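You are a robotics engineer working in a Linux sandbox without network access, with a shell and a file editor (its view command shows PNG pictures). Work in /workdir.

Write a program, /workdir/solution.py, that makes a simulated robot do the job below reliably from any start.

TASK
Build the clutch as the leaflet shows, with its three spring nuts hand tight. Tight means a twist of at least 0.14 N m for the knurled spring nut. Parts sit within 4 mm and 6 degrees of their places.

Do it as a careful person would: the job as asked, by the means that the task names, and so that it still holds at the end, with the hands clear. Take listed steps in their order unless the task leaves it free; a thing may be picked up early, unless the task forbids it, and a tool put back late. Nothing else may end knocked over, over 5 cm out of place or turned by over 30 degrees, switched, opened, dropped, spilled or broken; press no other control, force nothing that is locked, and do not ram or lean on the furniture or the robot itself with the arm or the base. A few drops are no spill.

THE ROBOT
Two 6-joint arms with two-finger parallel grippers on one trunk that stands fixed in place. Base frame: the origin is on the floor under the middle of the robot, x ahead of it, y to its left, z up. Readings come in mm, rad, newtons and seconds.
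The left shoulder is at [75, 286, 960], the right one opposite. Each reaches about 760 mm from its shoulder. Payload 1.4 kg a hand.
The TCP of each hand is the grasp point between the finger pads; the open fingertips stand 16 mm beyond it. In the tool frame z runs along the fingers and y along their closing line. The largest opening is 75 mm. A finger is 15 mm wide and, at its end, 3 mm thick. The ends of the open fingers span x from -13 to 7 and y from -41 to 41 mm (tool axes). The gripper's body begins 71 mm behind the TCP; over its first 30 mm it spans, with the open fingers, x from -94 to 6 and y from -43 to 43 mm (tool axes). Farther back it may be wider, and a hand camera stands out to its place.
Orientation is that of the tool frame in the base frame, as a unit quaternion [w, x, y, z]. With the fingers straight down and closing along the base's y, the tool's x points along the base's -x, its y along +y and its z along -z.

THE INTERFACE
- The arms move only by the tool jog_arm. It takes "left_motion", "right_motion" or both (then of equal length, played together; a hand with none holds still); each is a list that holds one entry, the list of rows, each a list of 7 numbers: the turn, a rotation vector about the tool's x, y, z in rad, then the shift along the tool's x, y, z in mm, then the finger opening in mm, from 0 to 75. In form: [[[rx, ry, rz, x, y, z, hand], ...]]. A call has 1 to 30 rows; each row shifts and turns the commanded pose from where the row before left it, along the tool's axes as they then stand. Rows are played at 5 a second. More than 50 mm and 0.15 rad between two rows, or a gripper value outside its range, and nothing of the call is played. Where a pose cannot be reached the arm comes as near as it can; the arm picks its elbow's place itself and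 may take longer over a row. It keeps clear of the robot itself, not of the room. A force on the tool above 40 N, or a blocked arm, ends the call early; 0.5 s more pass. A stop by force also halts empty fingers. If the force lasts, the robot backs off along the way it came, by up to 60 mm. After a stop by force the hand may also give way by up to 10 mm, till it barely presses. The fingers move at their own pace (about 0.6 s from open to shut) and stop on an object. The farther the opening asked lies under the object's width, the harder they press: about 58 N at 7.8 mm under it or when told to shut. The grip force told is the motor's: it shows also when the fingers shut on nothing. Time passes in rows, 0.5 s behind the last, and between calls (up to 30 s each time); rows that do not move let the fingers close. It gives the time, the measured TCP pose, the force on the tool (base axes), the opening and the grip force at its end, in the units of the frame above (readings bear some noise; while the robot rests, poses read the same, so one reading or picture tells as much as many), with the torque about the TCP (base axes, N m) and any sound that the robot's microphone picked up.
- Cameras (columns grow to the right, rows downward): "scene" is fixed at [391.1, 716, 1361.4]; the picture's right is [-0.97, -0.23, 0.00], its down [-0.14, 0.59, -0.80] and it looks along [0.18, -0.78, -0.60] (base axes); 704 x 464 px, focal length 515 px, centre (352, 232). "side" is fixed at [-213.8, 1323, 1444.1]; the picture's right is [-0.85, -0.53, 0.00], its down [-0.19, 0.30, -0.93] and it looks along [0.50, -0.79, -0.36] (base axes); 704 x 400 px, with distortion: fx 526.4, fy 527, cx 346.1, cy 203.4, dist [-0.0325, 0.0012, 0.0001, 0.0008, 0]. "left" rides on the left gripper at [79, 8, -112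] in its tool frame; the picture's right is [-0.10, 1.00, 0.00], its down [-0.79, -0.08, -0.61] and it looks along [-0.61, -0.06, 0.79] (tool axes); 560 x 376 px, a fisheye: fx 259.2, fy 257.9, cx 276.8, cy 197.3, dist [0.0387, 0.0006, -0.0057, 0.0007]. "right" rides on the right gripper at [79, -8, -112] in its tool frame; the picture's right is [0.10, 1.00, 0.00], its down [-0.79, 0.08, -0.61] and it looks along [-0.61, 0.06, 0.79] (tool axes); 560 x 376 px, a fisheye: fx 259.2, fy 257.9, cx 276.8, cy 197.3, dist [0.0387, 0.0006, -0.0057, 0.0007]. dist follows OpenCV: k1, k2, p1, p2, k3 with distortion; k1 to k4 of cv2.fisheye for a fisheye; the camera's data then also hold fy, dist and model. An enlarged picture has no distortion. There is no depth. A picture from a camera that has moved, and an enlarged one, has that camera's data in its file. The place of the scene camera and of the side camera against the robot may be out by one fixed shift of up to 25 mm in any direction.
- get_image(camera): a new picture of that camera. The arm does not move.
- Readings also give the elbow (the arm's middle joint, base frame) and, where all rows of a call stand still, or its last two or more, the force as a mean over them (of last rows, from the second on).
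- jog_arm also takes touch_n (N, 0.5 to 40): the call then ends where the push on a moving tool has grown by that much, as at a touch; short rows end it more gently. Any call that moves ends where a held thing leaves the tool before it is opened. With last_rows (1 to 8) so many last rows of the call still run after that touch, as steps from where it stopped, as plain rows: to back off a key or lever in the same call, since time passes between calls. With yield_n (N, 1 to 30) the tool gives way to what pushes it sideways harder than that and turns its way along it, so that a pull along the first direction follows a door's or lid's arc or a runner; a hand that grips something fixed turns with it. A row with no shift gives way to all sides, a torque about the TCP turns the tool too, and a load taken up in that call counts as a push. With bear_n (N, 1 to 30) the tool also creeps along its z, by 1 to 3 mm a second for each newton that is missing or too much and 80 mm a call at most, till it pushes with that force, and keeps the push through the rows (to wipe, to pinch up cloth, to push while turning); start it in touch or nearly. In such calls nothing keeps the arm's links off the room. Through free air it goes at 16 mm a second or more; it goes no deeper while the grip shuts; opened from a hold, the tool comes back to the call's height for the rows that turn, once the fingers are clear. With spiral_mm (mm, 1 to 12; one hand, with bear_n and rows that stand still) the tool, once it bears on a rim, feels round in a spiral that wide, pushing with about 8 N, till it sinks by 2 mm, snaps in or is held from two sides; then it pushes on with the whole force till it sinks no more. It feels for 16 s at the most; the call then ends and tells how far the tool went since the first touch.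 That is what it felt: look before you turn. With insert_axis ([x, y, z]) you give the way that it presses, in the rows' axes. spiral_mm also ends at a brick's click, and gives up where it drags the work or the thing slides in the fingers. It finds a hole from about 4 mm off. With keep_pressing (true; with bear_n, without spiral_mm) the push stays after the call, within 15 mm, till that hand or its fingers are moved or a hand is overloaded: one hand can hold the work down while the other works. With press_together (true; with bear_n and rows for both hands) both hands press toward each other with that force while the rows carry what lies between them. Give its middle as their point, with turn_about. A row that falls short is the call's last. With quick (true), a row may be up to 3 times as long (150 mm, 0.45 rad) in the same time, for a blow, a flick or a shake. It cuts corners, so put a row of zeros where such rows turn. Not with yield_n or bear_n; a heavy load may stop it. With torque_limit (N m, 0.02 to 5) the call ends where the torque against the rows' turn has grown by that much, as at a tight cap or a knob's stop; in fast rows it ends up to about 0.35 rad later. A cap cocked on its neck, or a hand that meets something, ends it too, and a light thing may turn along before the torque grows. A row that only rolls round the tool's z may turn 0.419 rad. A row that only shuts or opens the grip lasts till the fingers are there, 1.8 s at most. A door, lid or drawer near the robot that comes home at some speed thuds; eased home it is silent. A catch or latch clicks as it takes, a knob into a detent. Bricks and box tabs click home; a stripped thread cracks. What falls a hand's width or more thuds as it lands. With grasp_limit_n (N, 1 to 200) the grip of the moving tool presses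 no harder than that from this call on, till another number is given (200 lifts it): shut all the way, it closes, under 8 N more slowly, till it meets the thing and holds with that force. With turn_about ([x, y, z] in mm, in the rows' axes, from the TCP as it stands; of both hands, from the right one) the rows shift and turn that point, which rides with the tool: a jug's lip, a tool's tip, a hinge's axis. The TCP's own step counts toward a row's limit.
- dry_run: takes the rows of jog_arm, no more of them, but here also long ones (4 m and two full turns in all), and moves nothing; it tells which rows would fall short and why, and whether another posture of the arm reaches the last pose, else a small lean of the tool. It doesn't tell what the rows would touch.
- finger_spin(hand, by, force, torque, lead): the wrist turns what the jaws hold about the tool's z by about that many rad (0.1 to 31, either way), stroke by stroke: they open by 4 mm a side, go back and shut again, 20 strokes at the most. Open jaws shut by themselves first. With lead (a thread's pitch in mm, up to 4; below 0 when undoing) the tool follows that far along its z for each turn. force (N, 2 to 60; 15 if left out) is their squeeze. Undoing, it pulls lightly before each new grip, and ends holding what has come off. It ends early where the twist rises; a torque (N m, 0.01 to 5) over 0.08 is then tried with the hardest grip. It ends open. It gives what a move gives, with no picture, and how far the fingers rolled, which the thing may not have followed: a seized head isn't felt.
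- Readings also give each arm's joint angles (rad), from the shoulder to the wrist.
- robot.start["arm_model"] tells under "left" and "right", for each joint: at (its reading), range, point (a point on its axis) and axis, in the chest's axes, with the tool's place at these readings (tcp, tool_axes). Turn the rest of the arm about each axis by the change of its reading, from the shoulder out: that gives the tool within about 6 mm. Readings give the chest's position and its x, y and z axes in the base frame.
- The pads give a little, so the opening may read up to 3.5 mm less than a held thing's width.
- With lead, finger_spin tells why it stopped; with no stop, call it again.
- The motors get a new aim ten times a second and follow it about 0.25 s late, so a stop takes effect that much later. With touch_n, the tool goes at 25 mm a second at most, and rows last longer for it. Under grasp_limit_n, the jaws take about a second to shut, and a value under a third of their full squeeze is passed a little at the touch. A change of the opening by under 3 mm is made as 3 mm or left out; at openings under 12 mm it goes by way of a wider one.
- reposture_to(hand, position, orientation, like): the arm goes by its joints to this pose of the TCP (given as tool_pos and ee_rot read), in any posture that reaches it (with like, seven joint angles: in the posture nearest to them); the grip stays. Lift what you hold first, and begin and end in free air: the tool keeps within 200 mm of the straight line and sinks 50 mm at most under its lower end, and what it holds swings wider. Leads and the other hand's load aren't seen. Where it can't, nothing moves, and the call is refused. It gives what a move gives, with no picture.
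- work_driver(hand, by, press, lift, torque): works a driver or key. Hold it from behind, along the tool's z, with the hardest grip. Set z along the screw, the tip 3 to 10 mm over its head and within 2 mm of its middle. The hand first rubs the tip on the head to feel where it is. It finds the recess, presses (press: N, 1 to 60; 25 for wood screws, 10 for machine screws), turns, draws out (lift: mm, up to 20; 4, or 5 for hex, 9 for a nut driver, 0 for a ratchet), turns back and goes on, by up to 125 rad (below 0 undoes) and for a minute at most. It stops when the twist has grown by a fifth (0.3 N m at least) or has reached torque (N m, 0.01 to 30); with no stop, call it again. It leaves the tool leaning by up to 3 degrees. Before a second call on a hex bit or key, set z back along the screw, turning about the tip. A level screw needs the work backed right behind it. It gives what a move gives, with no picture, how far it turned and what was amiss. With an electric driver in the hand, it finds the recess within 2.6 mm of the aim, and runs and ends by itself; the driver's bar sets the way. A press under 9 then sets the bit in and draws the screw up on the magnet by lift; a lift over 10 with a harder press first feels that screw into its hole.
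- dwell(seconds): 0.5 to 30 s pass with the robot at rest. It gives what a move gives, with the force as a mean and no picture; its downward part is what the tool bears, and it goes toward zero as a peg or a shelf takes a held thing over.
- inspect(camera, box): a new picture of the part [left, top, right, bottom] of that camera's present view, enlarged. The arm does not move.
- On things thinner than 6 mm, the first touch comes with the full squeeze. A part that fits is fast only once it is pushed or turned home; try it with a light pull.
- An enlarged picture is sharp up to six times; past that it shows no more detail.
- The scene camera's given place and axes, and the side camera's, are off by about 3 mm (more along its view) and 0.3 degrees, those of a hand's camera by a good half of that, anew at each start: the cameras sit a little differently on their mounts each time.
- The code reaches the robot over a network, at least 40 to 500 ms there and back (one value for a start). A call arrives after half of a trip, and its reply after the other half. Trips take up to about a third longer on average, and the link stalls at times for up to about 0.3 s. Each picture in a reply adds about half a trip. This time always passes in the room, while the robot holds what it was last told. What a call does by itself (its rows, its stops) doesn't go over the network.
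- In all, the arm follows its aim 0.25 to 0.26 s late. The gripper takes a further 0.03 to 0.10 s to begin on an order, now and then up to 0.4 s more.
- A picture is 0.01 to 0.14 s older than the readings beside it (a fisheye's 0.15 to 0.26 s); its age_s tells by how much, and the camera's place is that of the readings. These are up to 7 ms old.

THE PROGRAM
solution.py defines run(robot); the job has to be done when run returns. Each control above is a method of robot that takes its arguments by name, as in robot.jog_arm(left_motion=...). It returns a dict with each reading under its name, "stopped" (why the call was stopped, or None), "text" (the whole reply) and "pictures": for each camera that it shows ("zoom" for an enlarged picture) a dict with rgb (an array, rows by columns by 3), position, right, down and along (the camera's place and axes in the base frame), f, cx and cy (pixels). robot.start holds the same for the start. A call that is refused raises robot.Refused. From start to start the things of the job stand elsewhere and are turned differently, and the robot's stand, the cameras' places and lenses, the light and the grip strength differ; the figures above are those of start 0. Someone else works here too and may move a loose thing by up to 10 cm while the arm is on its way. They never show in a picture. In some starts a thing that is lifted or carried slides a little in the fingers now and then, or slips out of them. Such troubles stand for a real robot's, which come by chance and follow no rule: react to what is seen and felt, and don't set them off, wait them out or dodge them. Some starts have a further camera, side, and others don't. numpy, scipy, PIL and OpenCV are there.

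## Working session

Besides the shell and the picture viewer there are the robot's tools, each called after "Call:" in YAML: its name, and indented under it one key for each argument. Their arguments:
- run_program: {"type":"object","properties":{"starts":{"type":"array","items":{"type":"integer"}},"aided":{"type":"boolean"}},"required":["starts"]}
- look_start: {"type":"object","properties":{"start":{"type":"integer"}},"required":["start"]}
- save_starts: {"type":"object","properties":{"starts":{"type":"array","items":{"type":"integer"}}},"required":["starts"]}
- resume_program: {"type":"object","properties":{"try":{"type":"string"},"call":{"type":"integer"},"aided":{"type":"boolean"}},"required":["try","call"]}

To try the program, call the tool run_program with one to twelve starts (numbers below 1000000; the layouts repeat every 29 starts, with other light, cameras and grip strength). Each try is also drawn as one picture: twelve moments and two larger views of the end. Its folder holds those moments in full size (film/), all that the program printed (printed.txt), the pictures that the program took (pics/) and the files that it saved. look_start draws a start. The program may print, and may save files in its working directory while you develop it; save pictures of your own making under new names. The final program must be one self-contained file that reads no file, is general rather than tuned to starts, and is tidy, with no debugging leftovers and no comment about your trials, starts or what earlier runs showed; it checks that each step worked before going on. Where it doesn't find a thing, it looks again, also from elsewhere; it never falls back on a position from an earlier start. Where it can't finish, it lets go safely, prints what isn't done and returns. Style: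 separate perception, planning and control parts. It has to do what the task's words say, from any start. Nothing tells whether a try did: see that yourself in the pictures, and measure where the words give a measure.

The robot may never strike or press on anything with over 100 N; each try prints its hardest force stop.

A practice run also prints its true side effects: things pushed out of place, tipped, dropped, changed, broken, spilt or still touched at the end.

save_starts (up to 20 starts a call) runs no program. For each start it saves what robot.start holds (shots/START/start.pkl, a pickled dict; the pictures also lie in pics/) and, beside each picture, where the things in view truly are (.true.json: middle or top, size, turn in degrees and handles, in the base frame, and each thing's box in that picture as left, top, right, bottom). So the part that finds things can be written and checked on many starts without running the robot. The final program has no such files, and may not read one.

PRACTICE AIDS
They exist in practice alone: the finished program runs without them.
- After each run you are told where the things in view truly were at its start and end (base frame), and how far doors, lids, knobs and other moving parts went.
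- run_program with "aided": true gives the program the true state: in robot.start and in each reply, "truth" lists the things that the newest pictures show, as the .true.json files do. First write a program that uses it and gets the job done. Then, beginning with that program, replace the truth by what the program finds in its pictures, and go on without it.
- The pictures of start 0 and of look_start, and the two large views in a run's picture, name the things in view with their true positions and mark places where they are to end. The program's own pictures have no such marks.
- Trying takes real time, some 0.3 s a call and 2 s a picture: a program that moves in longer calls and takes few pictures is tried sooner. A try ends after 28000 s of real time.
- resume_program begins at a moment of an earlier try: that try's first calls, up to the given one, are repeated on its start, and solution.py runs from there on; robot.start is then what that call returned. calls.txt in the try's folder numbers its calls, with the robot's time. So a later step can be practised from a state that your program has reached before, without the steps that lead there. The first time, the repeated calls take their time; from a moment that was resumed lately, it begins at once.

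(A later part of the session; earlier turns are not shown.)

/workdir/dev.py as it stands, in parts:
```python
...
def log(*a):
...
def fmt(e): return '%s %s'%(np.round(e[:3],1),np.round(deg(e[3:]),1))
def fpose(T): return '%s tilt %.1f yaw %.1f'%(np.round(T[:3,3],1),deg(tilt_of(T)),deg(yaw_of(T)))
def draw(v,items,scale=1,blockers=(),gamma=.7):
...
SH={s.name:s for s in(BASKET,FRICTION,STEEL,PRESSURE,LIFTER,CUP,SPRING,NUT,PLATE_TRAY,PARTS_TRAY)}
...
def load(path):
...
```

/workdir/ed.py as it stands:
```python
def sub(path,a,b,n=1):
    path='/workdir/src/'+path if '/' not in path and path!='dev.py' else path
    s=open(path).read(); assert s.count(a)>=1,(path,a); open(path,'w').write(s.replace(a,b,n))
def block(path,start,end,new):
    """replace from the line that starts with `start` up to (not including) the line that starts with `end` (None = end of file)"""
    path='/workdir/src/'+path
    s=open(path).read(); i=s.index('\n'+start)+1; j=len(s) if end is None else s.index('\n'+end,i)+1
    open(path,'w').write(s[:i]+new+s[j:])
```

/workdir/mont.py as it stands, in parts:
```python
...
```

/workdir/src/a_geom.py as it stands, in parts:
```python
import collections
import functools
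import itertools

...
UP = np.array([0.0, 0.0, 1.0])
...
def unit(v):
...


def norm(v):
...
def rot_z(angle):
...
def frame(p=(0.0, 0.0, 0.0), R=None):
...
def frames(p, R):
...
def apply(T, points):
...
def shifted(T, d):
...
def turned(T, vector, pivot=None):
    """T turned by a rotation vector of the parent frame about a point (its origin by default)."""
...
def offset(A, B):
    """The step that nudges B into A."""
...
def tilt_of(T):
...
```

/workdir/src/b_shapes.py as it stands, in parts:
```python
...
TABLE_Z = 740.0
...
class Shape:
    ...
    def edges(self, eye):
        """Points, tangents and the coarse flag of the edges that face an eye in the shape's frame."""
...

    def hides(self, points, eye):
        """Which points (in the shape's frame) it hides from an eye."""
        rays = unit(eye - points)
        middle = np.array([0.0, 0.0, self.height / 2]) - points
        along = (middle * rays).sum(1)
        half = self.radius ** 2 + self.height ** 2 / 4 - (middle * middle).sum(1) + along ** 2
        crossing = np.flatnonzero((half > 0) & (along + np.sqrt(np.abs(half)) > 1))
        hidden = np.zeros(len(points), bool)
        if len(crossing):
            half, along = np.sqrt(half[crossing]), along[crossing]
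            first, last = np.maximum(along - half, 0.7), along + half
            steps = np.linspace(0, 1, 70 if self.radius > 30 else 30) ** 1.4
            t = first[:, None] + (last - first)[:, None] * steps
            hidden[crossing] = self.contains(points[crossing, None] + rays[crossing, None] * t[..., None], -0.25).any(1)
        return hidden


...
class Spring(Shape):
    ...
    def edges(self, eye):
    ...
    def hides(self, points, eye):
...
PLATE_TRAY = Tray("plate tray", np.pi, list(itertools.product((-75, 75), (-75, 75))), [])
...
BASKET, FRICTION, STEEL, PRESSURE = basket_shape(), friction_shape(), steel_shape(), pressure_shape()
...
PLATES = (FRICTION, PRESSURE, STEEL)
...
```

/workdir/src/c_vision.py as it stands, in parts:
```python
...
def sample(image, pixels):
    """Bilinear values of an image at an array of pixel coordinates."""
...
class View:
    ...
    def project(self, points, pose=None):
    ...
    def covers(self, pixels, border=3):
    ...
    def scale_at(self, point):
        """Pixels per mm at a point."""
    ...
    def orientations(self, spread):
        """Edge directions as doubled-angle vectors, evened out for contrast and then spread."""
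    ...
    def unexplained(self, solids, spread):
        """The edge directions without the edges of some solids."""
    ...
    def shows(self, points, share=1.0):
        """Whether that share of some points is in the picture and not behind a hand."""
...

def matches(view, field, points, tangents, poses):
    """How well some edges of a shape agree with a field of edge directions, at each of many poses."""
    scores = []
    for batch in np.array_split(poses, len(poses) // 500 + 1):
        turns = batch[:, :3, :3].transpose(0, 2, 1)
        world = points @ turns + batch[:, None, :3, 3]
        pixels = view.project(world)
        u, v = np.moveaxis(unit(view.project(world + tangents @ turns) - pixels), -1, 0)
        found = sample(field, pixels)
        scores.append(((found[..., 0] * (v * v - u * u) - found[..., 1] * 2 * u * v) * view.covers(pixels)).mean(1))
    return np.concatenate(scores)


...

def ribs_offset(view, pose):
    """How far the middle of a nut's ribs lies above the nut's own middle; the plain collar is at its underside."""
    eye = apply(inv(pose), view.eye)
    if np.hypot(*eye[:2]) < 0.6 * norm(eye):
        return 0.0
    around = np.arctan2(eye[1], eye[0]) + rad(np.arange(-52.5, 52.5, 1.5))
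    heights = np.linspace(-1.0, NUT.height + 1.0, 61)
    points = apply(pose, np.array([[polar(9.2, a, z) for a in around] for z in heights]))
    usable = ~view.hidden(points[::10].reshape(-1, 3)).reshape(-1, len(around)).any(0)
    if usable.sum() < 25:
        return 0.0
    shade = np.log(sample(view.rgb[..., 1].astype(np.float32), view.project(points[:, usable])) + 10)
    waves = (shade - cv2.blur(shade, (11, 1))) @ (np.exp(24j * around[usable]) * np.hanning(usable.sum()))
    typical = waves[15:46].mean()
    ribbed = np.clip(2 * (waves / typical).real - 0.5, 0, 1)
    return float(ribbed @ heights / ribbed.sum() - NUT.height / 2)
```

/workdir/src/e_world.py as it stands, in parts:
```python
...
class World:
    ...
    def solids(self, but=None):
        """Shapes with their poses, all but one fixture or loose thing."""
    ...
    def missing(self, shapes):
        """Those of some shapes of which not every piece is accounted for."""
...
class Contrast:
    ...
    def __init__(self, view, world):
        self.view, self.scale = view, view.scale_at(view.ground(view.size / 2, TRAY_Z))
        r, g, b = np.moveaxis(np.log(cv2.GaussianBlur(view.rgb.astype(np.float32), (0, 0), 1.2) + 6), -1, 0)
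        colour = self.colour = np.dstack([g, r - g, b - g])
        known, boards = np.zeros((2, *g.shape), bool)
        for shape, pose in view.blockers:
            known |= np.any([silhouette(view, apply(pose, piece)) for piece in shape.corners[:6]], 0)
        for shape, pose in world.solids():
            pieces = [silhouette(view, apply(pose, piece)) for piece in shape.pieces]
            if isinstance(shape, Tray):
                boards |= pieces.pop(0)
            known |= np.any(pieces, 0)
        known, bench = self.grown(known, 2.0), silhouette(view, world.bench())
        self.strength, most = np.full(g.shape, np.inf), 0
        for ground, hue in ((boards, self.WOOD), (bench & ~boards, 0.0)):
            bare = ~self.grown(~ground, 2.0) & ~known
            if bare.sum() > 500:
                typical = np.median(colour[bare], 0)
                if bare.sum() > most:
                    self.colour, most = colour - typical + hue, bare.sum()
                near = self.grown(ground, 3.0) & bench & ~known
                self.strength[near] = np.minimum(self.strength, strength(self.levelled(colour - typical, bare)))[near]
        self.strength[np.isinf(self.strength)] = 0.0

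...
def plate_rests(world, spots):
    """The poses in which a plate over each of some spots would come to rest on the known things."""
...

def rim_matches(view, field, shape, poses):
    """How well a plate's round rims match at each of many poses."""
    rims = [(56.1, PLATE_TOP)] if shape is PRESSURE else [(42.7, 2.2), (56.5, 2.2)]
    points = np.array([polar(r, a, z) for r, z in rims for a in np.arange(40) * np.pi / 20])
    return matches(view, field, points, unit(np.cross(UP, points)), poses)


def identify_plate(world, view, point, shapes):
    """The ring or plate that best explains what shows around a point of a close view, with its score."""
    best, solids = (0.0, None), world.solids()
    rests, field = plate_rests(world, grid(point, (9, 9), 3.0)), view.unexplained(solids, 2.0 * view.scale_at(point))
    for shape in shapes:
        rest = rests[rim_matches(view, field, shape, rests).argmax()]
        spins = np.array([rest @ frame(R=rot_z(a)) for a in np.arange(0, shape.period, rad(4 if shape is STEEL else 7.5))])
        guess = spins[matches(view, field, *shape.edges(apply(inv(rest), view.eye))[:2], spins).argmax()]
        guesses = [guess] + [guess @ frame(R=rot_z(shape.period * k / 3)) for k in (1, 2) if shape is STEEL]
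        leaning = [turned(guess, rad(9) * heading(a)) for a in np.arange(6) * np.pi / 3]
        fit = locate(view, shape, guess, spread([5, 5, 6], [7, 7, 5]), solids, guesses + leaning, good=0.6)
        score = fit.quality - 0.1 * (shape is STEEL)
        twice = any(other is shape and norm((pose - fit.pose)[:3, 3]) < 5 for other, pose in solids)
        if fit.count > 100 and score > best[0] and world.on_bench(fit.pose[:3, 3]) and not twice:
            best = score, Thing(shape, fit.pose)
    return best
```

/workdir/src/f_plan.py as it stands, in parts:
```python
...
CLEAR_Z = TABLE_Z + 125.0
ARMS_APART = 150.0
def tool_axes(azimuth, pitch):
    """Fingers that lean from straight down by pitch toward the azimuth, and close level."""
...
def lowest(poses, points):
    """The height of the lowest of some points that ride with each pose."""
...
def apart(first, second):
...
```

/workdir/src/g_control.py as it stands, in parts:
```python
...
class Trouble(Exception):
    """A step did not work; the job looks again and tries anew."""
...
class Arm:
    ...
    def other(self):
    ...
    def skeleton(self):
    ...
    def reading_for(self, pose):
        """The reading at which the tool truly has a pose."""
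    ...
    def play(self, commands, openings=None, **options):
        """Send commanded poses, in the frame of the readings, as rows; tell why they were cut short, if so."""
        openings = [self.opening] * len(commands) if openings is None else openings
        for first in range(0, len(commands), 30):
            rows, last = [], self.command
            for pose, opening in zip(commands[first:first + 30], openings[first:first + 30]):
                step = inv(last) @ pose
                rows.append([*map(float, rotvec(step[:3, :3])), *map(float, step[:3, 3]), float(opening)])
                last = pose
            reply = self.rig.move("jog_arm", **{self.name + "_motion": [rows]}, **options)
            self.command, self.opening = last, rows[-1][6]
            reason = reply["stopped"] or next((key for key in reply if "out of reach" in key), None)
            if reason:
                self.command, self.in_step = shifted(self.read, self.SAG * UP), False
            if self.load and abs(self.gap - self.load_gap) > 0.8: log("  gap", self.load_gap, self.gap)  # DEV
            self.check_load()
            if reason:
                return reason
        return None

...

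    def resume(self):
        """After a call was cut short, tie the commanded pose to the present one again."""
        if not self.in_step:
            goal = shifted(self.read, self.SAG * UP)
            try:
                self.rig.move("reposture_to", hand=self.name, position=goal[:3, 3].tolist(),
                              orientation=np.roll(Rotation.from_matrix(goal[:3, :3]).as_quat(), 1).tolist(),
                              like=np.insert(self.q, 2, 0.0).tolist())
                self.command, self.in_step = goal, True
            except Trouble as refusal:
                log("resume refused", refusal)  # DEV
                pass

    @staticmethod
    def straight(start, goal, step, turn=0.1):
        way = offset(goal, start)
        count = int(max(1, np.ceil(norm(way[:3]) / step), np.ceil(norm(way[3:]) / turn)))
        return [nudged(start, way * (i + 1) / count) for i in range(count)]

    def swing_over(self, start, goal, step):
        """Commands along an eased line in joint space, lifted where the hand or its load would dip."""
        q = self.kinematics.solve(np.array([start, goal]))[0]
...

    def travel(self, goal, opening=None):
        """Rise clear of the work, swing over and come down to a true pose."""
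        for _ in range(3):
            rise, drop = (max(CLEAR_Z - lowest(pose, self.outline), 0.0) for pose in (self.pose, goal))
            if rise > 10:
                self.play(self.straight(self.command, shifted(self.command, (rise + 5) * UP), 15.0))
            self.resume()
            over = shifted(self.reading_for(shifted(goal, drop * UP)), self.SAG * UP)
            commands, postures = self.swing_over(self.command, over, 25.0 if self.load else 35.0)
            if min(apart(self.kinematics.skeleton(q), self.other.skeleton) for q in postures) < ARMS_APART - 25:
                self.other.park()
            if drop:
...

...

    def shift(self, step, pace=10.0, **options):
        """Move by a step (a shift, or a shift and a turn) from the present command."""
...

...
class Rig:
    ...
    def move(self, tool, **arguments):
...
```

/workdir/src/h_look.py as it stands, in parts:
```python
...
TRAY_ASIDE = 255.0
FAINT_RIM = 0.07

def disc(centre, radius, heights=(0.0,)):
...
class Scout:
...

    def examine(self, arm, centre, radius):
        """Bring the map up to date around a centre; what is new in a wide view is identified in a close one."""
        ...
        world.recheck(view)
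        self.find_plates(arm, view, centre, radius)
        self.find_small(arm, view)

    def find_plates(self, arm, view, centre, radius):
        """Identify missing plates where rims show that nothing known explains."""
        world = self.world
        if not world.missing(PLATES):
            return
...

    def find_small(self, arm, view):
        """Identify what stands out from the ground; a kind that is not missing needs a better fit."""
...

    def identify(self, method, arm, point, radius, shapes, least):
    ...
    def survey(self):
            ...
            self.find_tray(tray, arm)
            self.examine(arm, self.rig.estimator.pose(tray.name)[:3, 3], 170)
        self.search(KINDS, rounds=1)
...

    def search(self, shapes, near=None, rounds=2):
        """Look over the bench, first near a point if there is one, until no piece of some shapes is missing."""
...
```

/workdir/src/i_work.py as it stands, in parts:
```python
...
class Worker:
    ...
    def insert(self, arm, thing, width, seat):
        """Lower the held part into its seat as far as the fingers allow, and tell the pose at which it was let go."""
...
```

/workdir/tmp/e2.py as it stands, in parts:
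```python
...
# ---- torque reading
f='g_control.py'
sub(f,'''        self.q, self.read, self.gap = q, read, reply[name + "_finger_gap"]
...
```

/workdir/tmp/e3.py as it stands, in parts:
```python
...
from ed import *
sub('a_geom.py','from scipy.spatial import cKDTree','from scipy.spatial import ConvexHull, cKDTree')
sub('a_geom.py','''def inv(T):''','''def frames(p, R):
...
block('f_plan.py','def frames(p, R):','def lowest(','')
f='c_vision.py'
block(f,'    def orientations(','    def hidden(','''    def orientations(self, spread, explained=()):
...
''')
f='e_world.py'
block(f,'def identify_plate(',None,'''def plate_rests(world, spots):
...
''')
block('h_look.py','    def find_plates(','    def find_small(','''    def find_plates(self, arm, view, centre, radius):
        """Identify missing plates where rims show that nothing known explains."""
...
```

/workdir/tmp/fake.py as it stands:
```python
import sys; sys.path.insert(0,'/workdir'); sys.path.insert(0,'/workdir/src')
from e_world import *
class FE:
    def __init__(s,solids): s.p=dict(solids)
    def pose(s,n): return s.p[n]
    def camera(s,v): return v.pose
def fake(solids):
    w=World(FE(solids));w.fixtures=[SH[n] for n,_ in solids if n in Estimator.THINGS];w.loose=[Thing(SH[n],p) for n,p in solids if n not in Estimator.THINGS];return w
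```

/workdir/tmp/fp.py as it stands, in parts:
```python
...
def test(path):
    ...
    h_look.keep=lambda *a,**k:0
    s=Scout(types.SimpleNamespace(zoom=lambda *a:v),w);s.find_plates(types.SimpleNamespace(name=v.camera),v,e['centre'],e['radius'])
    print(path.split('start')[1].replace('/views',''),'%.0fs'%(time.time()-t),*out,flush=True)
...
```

```bash
cd /workdir && python3 - <<'E'
from ed import *
f='c_vision.py'
block(f,'def matches(','def ribs_offset(','''def matches(view, field, shape, poses, yaws):
    """For many poses of a shape: how well its main edges agree with a field of edge directions at the best of some
    turns about its axis, and the poses so turned."""
    scores, spins = np.zeros((len(yaws), len(poses))), np.array([frame(R=rot_z(yaw)) for yaw in yaws])
    for row, spin in zip(scores, spins):
        eye = apply(inv(frame(poses[:, :3, 3].mean(0)) @ spin), view.eye)
        points, tangents, coarse = shape.edges(eye)
        chosen = np.flatnonzero(coarse & ~shape.hides(points, eye))
        chosen = chosen[np.linspace(0, len(chosen) - 1, 110).astype(int)]
        for first in range(0, len(poses), 500):
            batch = (poses[first:first + 500] @ spin).transpose(0, 2, 1)
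            world = points[chosen] @ batch[:, :3, :3] + batch[:, 3:, :3]
            pixels = view.project(world)
            u, v = np.moveaxis(unit(view.project(world + tangents[chosen] @ batch[:, :3, :3]) - pixels), -1, 0)
            found = sample(field, pixels)
            agreement = found[..., 0] * (v * v - u * u) - found[..., 1] * 2 * u * v
            row[first:first + 500] = (agreement * view.covers(pixels)).mean(1)
    return scores.max(0), poses @ spins[scores.argmax(0)]


def grid(centre, half, step):
    return centre + np.stack(np.meshgrid(*(np.arange(-h, h + 1, step) for h in half), [0.0]), -1).reshape(-1, 3)


def scan(view, shape, centre, half, yaws, count=3):
    """The level poses around a centre at which a shape's main edges match best, the best first."""
    scale = view.scale_at(centre)
    step = max(3.0, 2.5 / scale)
    spots, best = grid(centre, half, step), []
    scores, poses = matches(view, view.orientations(round(0.7 * step * scale)), shape, frames(spots, np.eye(3)), yaws)
    for _ in range(count):
        best.append(poses[scores.argmax()])
        scores[np.linalg.norm(spots - best[-1][:3, 3], axis=1) < 50.0] = -1
    return best


''')
f='e_world.py'
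block(f,'def rim_matches(','def identify_plate(','''def likeliest_plate(view, field, shape, rests, step_deg):
    """The score and the pose of the best match of a plate at any of some resting poses."""
    scores, poses = matches(view, field, shape, rests, np.arange(0, shape.period, rad(step_deg)))
    return scores.max(), poses[scores.argmax()]


''')
block(f,'    rests, field = plate_rests','        guesses = [guess] +','''    rests, field = plate_rests(world, grid(point, (12, 12), 3.0)), view.unexplained(solids, 2.0 * view.scale_at(point))
    for shape in shapes:
        guess = likeliest_plate(view, field, shape, rests, 4.0 if shape is STEEL else 7.5)[1]
''')
block('h_look.py','    def find_plates(','    def find_small(','''    def find_plates(self, arm, view, centre, radius, thorough):
        """Identify missing plates on the rails and, if thorough, wherever edges show that nothing known explains."""
        world = self.world
        for rest in world.rests():
            if world.missing(PLATES) and view.shows(disc(rest, 56), 0.6) and not world.was_empty(rest):
                self.identify(identify_plate, arm, rest, 80, world.missing(PLATES), 0.55)
        if not thorough or not world.missing(PLATES):
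            return
        rests, misses = plate_rests(world, grid(centre, (radius, radius), 4.0)), 0
        while world.missing(PLATES) and misses < 3:
            field = view.unexplained(world.solids(), 2.5 * view.scale_at(centre))
            score, pose = max((likeliest_plate(view, field, shape, rests, 7.5) for shape in world.missing(PLATES)),
                              key=lambda match: match[0])
            log("rims", np.round(pose[:3, 3]), score)  # DEV
            if score < FAINT_MATCH:
                return
            rests = rests[np.linalg.norm(rests[:, :3, 3] - pose[:3, 3], axis=1) > 15]
            misses += not self.identify(identify_plate, arm, pose[:3, 3], 80, world.missing(PLATES), 0.55)

''')
sub('h_look.py',' and not world.was_empty(rest)','')
sub('h_look.py','FAINT_RIM = 0.07','FAINT_MATCH = 0.05')
sub('h_look.py','def examine(self, arm, centre, radius):','def examine(self, arm, centre, radius, thorough=True):')
sub('h_look.py','self.find_plates(arm, view, centre, radius)','self.find_plates(arm, view, centre, radius, thorough)')
sub('h_look.py','self.examine(arm, self.rig.estimator.pose(tray.name)[:3, 3], 170)','self.examine(arm, self.rig.estimator.pose(tray.name)[:3, 3], 170, thorough=False)')
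sub('tmp/fp.py',"e['radius'])","e['radius'],e['radius']!=170 or len(sys.argv)<4)")
E
python3 chk.py | grep -v ' top '; python3 tmp/fp.py $(for s in 116 130 135; do ls runs/026_start$s/views/0*wide.pkl | head -2; done) runs/026_start116/views/{079,087,092,101,104,110,120}_wide.pkl
```

```text
116/014_wide.pkl 2s >ste 0.75 t1; >ste 0.71 t0; >fri 0.82 t1;
116/031_wide.pkl 0s >fri 0.80 t0; >pre 0.78 t0;
130/014_wide.pkl 2s >fri 0.83 t0; >ste 0.74 t0; >ste 0.70 t0; >fri 0.80 t0;
130/030_wide.pkl 0s >fri 0.83 t0;
135/014_wide.pkl 2s >fri 0.81 t0; >ste 0.71 t0; >ste 0.73 t0; >fri 0.82 t0;
135/031_wide.pkl 1s >fri 0.81 t0; >pre 0.51 t7;
116/079_wide.pkl 2s [602, 132, 762]:0.09 >fri 0.83 t1;
116/087_wide.pkl 2s [603, 132, 761]:0.11 >fri 0.79 t1;
116/092_wide.pkl 2s [601, 134, 761]:0.07 >fri 0.84 t1;
116/101_wide.pkl 4s [591, 2, 795]:0.15 >None 0.00 t0; [619, 26, 784]:0.14 >None 0.00 t0; [603, 30, 784]:0.11 >None 0.00 t0;
116/104_wide.pkl 2s >fri 0.24 t8; [605, 202, 759]:0.03
116/110_wide.pkl 2s [431, 220, 758]:0.03
116/120_wide.pkl 2s [602, 131, 761]:0.09 >fri 0.82 t1;
```

```bash
cd /workdir && cat > tmp/ip.py <<'E'
import sys,glob,time,re;sys.path.insert(0,'/workdir/tmp')
from fake import *
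for st in sys.argv[1:]:
    D=f'/workdir/runs/026_start{st}';L=open(D+'/log.txt').read();out=[]
    end=int(re.search(r'c(\d+) SURVEYED',L).group(1))
    for p in sorted(glob.glob(D+'/views/0*_identify_plate.pkl')):
        c=int(p.split('/')[-1][:3])
        if c>end:continue
        v,e=load(p);w=fake(e['solids']);old=re.search(r' c%d #\d+ identify_plate (\S+) (\S+)'%c,L)
        s,t=identify_plate(w,v,e['point'],[SH[n] for n in e['shapes']])
        out.append('%s %s>%s %.2f%s'%(old.group(2)[:3],old.group(1),t and t.shape.name[:3],s,' t%.0f'%deg(tilt_of(t.pose)) if t and tilt_of(t.pose)>.04 else ''))
    print(st,'; '.join(out),flush=True)
E
(OMP_NUM_THREADS=1 python3 tmp/ip.py 116 120 121 122 125 126 > tmp/o1.txt 2>&1 & OMP_NUM_THREADS=1 python3 tmp/ip.py 127 130 133 135 140 141 > tmp/o2.txt 2>&1; wait); cat tmp/o1.txt tmp/o2.txt
```

```text
116 fri 0.84>fri 0.84; ste 0.76>ste 0.76; ste 0.74>ste 0.74; pre 0.22>fri 0.20 t6; fri 0.87>pre 0.33 t17; fri 0.82>fri 0.82; pre 0.81>pre 0.81
120 fri 0.84>fri 0.84; ste 0.72>ste 0.72; pre 0.22>pre 0.24 t15; ste 0.71>ste 0.71; fri 0.77>fri 0.77; fri 0.24>pre 0.39 t26; fri 0.77>fri 0.77; pre 0.78>pre 0.78 t6
121 fri 0.81>fri 0.81; fri 0.86>fri 0.86; ste 0.76>ste 0.76; ste 0.71>ste 0.71; fri 0.18>fri 0.19 t5; fri 0.82>fri 0.82; pre 0.29>pre 0.27 t5; pre 0.48>pre 0.20 t3; pre 0.22>pre 0.22 t9; pre 0.27>pre 0.25 t7; pre 0.84>pre 0.84 t5
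122 fri 0.82>fri 0.82; ste 0.76>ste 0.76; ste 0.74>ste 0.74; pre 0.18>fri 0.17 t16; fri 0.86>fri 0.86; fri 0.83>fri 0.83; pre 0.21>pre 0.23 t11; pre 0.15>pre 0.15; pre 0.27>pre 0.25 t26; pre 0.79>pre 0.79 t11
125 fri 0.86>fri 0.86; ste 0.75>ste 0.75; ste 0.76>ste 0.76; fri 0.83>fri 0.83; pre 0.18>pre 0.19 t11; pre 0.22>pre 0.21 t7; pre 0.20>pre 0.19 t2; pre 0.23>pre 0.20 t16; pre 0.17>pre 0.21 t18; pre 0.21>pre 0.23 t22; pre 0.20>pre 0.20 t7; pre 0.83>pre 0.83; fri 0.14>fri 0.15 t12; fri 0.15>fri 0.17 t20; fri 0.18>fri 0.18 t19; fri 0.23>fri 0.22 t14; fri 0.20>fri 0.20 t12; fri 0.87>fri 0.87
126 fri 0.83>fri 0.83; fri 0.86>fri 0.86; ste 0.76>ste 0.76; ste 0.72>ste 0.72; fri 0.83>fri 0.83; pre 0.80>pre 0.80
127 fri 0.82>fri 0.82; fri 0.86>fri 0.86; ste 0.76>ste 0.76; ste 0.73>ste 0.73; fri 0.82>fri 0.82; pre 0.21>pre 0.20 t6; pre 0.27>pre 0.26 t11; pre 0.22>pre 0.19 t10; pre 0.80>pre 0.80
130 fri 0.81>fri 0.82; fri 0.86>fri 0.86; ste 0.76>ste 0.76; ste 0.73>ste 0.73; fri 0.17>pre 0.20 t28; fri 0.15>pre 0.13 t3; fri 0.85>fri 0.85; pre 0.23>pre 0.23 t7; pre 0.24>pre 0.24 t15; pre 0.23>pre 0.17 t11; pre 0.76>pre 0.76
133 fri 0.83>fri 0.83; fri 0.86>fri 0.86; ste 0.76>ste 0.76; ste 0.73>ste 0.73; fri 0.17>fri 0.16 t6; fri 0.79>fri 0.79; pre 0.83>pre 0.83
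135 fri 0.85>fri 0.85; fri 0.86>fri 0.86; ste 0.75>ste 0.75; ste 0.75>ste 0.75; pre 0.17>fri 0.16 t8; fri 0.84>fri 0.84; pre 0.79>pre 0.79 t7
140 fri 0.81>fri 0.81; fri 0.86>fri 0.86; ste 0.75>ste 0.75; ste 0.72>ste 0.72; fri 0.16>fri 0.15 t6; fri 0.81>fri 0.81; pre 0.30>pre 0.29; pre 0.25>pre 0.20 t22; pre 0.28>pre 0.24 t6; pre 0.79>pre 0.79
141 fri 0.84>fri 0.84; fri 0.78>fri 0.79; fri 0.22>pre 0.28 t19; ste 0.72>ste 0.72; ste 0.70>ste 0.70; pre 0.21>fri 0.32 t22; pre 0.24>pre 0.25 t9; pre 0.81>pre 0.81 t5; fri 0.20>fri 0.21 t12; fri 0.28>fri 0.26 t9; fri 0.25>fri 0.25 t18; fri 0.78>fri 0.78
```

```bash
cd /workdir && grep -h "identify_plate 0.[78]. pressure" runs/026_start{120,121,122,135,141}/log.txt | cut -c1-120; grep "identify_plate" runs/026_start116/log.txt | sed -n 5p; cat > tmp/ip2.py <<'E'
import sys,glob,time,re;sys.path.insert(0,'/workdir/tmp')
from fake import *
import dev
for p in sys.argv[1:]:
    v,e=load(p);w=fake(e['solids']);s,t=identify_plate(w,v,e['point'],[SH[n] for n in e['shapes']])
    rests=plate_rests(w,grid(e['point'],(12,12),3.));print(np.round(e['point']),s,fpose(t.pose),np.round(rests[::10,2,3]),[round(deg(tilt_of(r))) for r in rests[::10]],np.round(w.rests()[0]))
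    cv2.imwrite('/workdir/tmp/a%s.png'%p.split('start')[1][:3],dev.draw(v,[(t.shape,t.pose)]))
E
python3 tmp/ip2.py runs/026_start116/views/019_identify_plate.pkl $(grep "identify_plate 0.79" runs/026_start122/log.txt | head -1 | awk '{printf "runs/026_start122/views/%03d_identify_plate.pkl",substr($2,2)}'); python3 mont.py tmp/m.png 2 0.8 tmp/a116.png tmp/a122.png
```

```text
  46 c33 #20 identify_plate 0.78 pressure plate [ 691.1 -319.5  753.4] tilt 5.9 yaw 65.1
  93 c54 #38 identify_plate 0.84 pressure plate [ 597.2 -374.6  755.6] tilt 5.3 yaw 91.4
  76 c52 #36 identify_plate 0.79 pressure plate [ 645.8 -347.8  751.4] tilt 10.8 yaw 83.7
  56 c33 #20 identify_plate 0.79 pressure plate [ 539.3 -470.1  757.2] tilt 6.6 yaw 5.8
  53 c32 #19 identify_plate 0.81 pressure plate [ 644.9 -366.4  755.4] tilt 5.4 yaw 56.1
  22 c19 #11 identify_plate 0.87 friction plate [495.6 127.4 759.8] tilt 0.2 yaw 0.6
[481. 162. 758.] 0.3257675235780943 [483.1 159.2 751.9] tilt 16.9 yaw 88.7 [756. 755. 754. 754. 754. 754. 759. 759. 759.] [7, 6, 6, 5, 5, 5, 3, 3, 3] [496. 127. 758.]
[ 641. -346.  758.] 0.790575219791006 [ 645.9 -347.8  751.4] tilt 10.8 yaw 83.7 [752. 752. 752. 753. 754. 753. 751. 750. 750.] [12, 12, 12, 13, 14, 6, 11, 11, 11] [ 613. -293.  758.]
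```

View /workdir/tmp/m.png

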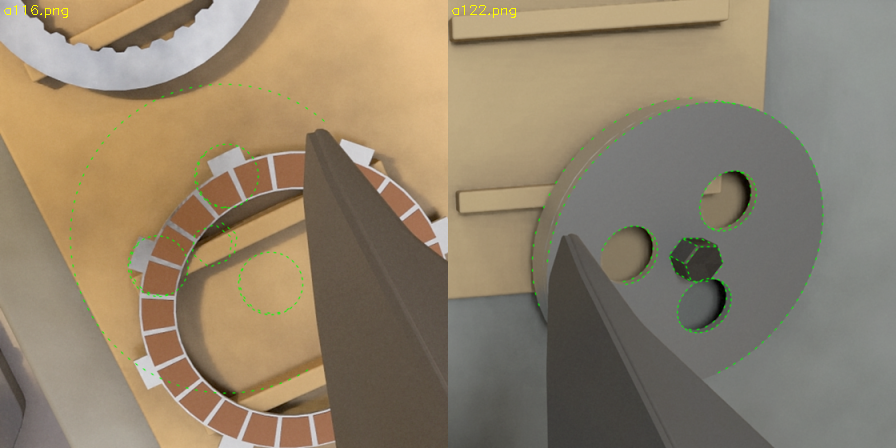

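```bash
cd /workdir && python3 - <<'E'
from ed import *
sub('h_look.py','radius, thorough=True):','radius):')
sub('h_look.py','radius, thorough)','radius)',2)
sub('h_look.py',', 170, thorough=False)',', 170)')
sub('h_look.py','if not thorough or not world','if not world')
sub('h_look.py','on the rails and, if thorough, wherever','on the rails, and then wherever')
sub('tmp/fp.py',",e['radius']!=170 or len(sys.argv)<4)",")")
E
F(){ for s in $*; do ls runs/026_start$s/views/0*wide.pkl | head -2; done; }
(OMP_NUM_THREADS=1 python3 tmp/fp.py $(F 116 120 121 122 125) > tmp/o1.txt 2>&1 & OMP_NUM_THREADS=1 python3 tmp/fp.py $(F 127 130 133 135 141) > tmp/o2.txt 2>&1; wait); cat tmp/o1.txt tmp/o2.txt | sed 's/_wide.pkl//; s/\[[0-9, -]*\]//g' | cut -c1-190
```

```text
116/014 17s >ste 0.75 t1; >ste 0.71 t0; >fri 0.82 t1; :0.09 >fri 0.57 t1; :0.08 >fri 0.65 t22; :0.08 >pre 0.43 t4; :0.07 >pre 0.34 t15; :0.07 >pre 0.51 t1;
116/031 0s >fri 0.80 t0; >pre 0.78 t0;
120/014 13s >fri 0.82 t0; >ste 0.71 t0; >ste 0.64 t0; >fri 0.67 t0; :0.12 >fri 0.47 t0; :0.10 >pre 0.62 t32; :0.08 >None 0.00 t0; :0.06 >fri 0.62 t28;
120/031 4s >fri 0.60 t0; >pre 0.52 t7; :0.16 >pre 0.68 t6;
121/014 14s >fri 0.81 t0; >ste 0.74 t0; >ste 0.69 t0; >fri 0.78 t0; :0.08 >pre 0.44 t1; :0.08 >pre 0.35 t16; :0.07 >fri 0.54 t3;
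121/029 9s >fri 0.80 t0; >pre 0.26 t8; :0.11 >None 0.00 t0; :0.10 >pre 0.38 t7; :0.09 >pre 0.34 t3;
122/014 17s >ste 0.75 t1; >ste 0.71 t0; >fri 0.81 t0; :0.09 >fri 0.56 t2; :0.09 >pre 0.41 t4; :0.09 >fri 0.56 t2; :0.08 >pre 0.43 t5; :0.08 >pre 0.36 t3;
122/029 8s >fri 0.81 t0; :0.08 >pre 0.29 t6; :0.07 >pre 0.27 t15; :0.07 >pre 0.31 t2;
125/014 13s >ste 0.74 t0; >ste 0.74 t1; >fri 0.84 t1; :0.08 >pre 0.29 t6; :0.08 >None 0.00 t0; :0.07 >fri 0.34 t22;
125/029 11s >fri 0.81 t0; :0.12 >fri 0.33 t1; :0.11 >pre 0.31 t2; :0.08 >pre 0.26 t11;
127/014 14s >fri 0.82 t0; >ste 0.75 t1; >ste 0.69 t0; >fri 0.80 t0; :0.09 >pre 0.49 t2; :0.09 >pre 0.37 t18; :0.08 >pre 0.47 t0;
127/029 8s >fri 0.81 t0; :0.10 >pre 0.35 t15; :0.11 >pre 0.39 t3; :0.10 >pre 0.38 t4;
130/014 14s >fri 0.83 t0; >ste 0.74 t0; >ste 0.70 t0; >fri 0.80 t0; :0.09 >fri 0.56 t2; :0.08 >pre 0.47 t0; :0.07 >pre 0.48 t1; :0.07 >pre 0.44 t1;
130/030 8s >fri 0.83 t0; :0.11 >None 0.00 t0; :0.10 >pre 0.33 t4; :0.09 >None 0.00 t0;
133/014 14s >fri 0.82 t1; >ste 0.75 t0; >ste 0.71 t0; >fri 0.82 t0; :0.08 >fri 0.53 t5; :0.07 >pre 0.44 t2; :0.07 >pre 0.47 t0;
133/029 1s >fri 0.66 t0; >pre 0.78 t0;
135/014 14s >fri 0.81 t0; >ste 0.71 t0; >ste 0.73 t0; >fri 0.82 t0; :0.11 >fri 0.57 t2; :0.08 >pre 0.44 t2; :0.07 >pre 0.36 t11; :0.07 >None 0.00 t0;
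135/031 5s >fri 0.81 t0; >pre 0.51 t7; :0.25 >pre 0.81 t6;
141/014 14s >fri 0.80 t0; >ste 0.71 t0; >ste 0.64 t0; >fri 0.67 t0; :0.12 >fri 0.46 t1; :0.09 >pre 0.39 t18; :0.09 >None 0.00 t0;
141/030 6s >pre 0.50 t6; :0.24 >pre 0.84 t6; :0.05
```

```bash
cd /workdir && python3 - <<'E'
from ed import *
sub('h_look.py','world.missing(PLATES), 0.55)','world.missing(PLATES), 0.6)',2)
f='g_control.py'
sub(f,'''next((key for key in reply if "out of reach" in key), None)''','''next((f"{key}: {reply[key]}" for key in reply if "out of reach" in key), None)''')
block(f,'    def resume(self):','    @staticmethod','''    def resume(self):
        """After a call was cut short, tie the commanded pose to the present one again, if the arm has room for that."""
        if not self.in_step:
            goal = shifted(self.read, self.SAG * UP)
            with contextlib.suppress(Trouble):
                self.rig.move("reposture_to", hand=self.name, position=goal[:3, 3].tolist(),
                              orientation=np.roll(Rotation.from_matrix(goal[:3, :3]).as_quat(), 1).tolist(),
                              like=np.insert(self.q, 2, 0.0).tolist())
                self.command, self.in_step = goal, True
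            if not self.in_step: log("resume refused")  # DEV

''')
sub('a_geom.py','import collections\n','import collections\nimport contextlib\n')
block(f,'    def travel(self','    def shift(self','''    def travel(self, goal, opening=None, precedence=True):
        """Rise clear of the work, swing over and come down to a true pose; the other arm gives way if need be."""
        reason = ""
        for _ in range(3):
            rise, drop = (max(CLEAR_Z - lowest(pose, self.outline), 0.0) for pose in (self.pose, goal))
            if rise > 10:
                self.play(self.straight(self.command, shifted(self.command, (rise + 5) * UP), 15.0))
            if precedence and "other arm" in reason:
                self.other.park(precedence=False)
            self.resume()
            over = shifted(self.reading_for(shifted(goal, drop * UP)), self.SAG * UP)
            commands, postures = self.swing_over(self.command, over, 25.0 if self.load else 35.0)
            gaps = [apart(self.kinematics.skeleton(q), self.other.skeleton) for q in postures]
            if precedence and min(gaps) < min(ARMS_APART - 25, max(gaps[0] - 5, gaps[-1] + 1)):
                self.other.park(precedence=False)
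            if drop:
                commands += self.straight(over, shifted(self.reading_for(goal), self.SAG * UP), 15.0)
            commands += commands[-1:] * 2
            reason = self.play(commands, None if opening is None else [opening] * len(commands))
            if not reason:
                log("travel", self.name, "lag", fmt(offset(self.read, self.command)), "r %.0f" % norm((self.read[:3, 3] - self.kinematics.base)[:2]))  # DEV
                self.hang = self.read[2, 3] - self.command[2, 3]
                return
        raise Trouble(f"the {self.name} arm did not get to its goal")

    def park(self, precedence=True):
        spot = frame([*(self.kinematics.base[:2] + [250, 0]), TABLE_Z + 250], tool_axes(0.0, 0.0))
        if norm(offset(spot, self.pose)) > 45:
            self.travel(spot, precedence=precedence)

''')
# tray pegs
f='b_shapes.py'
sub(f,'''    def hides(self, points, eye):
        return np.zeros(len(points), bool)


PLATE_TRAY''','''    def hides(self, points, eye):
        """Only what stands in a socket is hidden."""
        hidden = np.zeros(len(points), bool)
        for centre, _, r, _, top, _ in self.solids:
            hidden |= (np.linalg.norm(points[:, :2] - centre[:2], axis=1) < r - 3.0) & (points[:, 2] < top)
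        return hidden


PLATE_TRAY''')
sub('e_world.py','''                boards |= pieces.pop(0)
''','''                boards |= pieces[0]
                pieces = pieces[1:len(shape.boxes)]
''')
E
python3 chk.py | grep -v ' top '; ls runs/026_start141/views | grep -i "wide" | head -5;  grep -n "lifter" runs/026_start141/log.txt | head -5 | cut -c1-150; python3 - <<'E'
import json,glob
for s in range(29):
    T=json.load(open(f'/workdir/shots/{s}/pics/000_scene.true.json')) if glob.glob(f'/workdir/shots/{s}/pics/000_scene.true.json') else None
    T=T if isinstance(T,list) else T.get('things',T)
    t=[t for t in T if 'lifter' in t['name']]
    print(s,[(x['foot_top_z'],x['tilt']) for x in t],end='; ')
E
```

```text
014_wide.pkl
030_wide.pkl
041_wide.pkl
051_wide.pkl
054_wide.pkl
40:  53 c39 #26 identify_small 0.30 clutch lifter [ 700.8 -277.2  751.5] tilt 75.3 yaw -45.2
41:  53 c39 search ['friction plate', 'clutch lifter', 'spring cup', 'clutch spring', 'knurled spring nut'] [ 494. -229.  740.]
51:  70 c49 #35 identify_small 0.32 clutch lifter [ 669.4 -287.2  751.6] tilt 83.6 yaw -92.7
52:  70 c49 search ['friction plate', 'clutch lifter'] [ 493. -399.  740.]
56:  84 c52 search ['friction plate', 'clutch lifter'] [ 663. -401.  740.]
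0 [([749.0, 769.0], 0)]; 1 [([749.0, 769.0], 0)]; 2 [([749.0, 769.0], 0)]; 3 [([749.0, 769.0], 0)]; 4 [([749.0, 769.0], 0)]; 5 [([749.0, 769.0], 0)]; 6 [([749.0, 769.0], 0)]; 7 [([749.0, 769.0], 0)]; 8 [([749.0, 769.0], 0)]; 9 [([749.0, 769.0], 0)]; 10 [([749.0, 769.0], 0)]; 11 [([749.0, 769.0], 0)]; 12 [([749.0, 769.0], 0)]; 13 [([749.0, 769.0], 0)]; 14 [([749.0, 769.0], 0)]; 15 [([749.0, 769.0], 0)]; 16 [([749.0, 769.0], 0)]; 17 [([749.0, 769.0], 0)]; 18 [([749.0, 769.0], 0)]; 19 [([749.0, 769.0], 0)]; 20 [([749.0, 769.0], 0)]; 21 [([749.0, 769.0], 0)]; 22 [([749.0, 769.0], 0)]; 23 [([749.0, 769.0], 0)]; 24 [([749.0, 769.0], 0)]; 25 [([749.0, 769.0], 0)]; 26 [([749.0, 769.0], 0)]; 27 [([749.0, 769.0], 0)]; 28 [([749.0, 769.0], 0)]; 
```

```bash
cd /workdir && ls && wc -l src/*.py && cat solution.py
```

```text
L
S
T
__pycache__
bak
chk.py
dev.py
dev0.py
ed.py
g1.py
g2.py
g3.py
g4.py
g5.py
g6.py
g7.py
j1.py
kin.py
mont.py
pfit.py
pics
r1.py
runs
shots
solution.py
src
start0
t1.py
t2.py
t3.py
t4.py
t5.py
tmp
tr.py
vis0.py
   113 src/a_geom.py
   486 src/b_shapes.py
   289 src/c_vision.py
   275 src/d_arm.py
   365 src/e_world.py
   327 src/f_plan.py
   312 src/g_control.py
   240 src/h_look.py
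   243 src/i_work.py
   158 src/j_job.py
  2808 total
import sys; sys.path.insert(0,'/workdir'); sys.path.insert(0,'/workdir/src')
import j_job,dev,time,traceback
def run(robot):
    dev.ROBOT[0]=robot;dev.TRUTH[0]=robot.start.get('truth')
    try:
        if 'arm_model' in robot.start: j_job.run(robot)
        else:
            job=dev.restore(open('/workdir/tmp/resume.txt').read().strip())
            dev.log('RESUMED',dev.CLOCK[0],robot.start['clock'])
            job.assemble()
    except Exception: dev.log('CRASH',traceback.format_exc())
    dev.log('END cpu',time.process_time(),'rss',__import__('resource').getrusage(0).ru_maxrss>>10)
```

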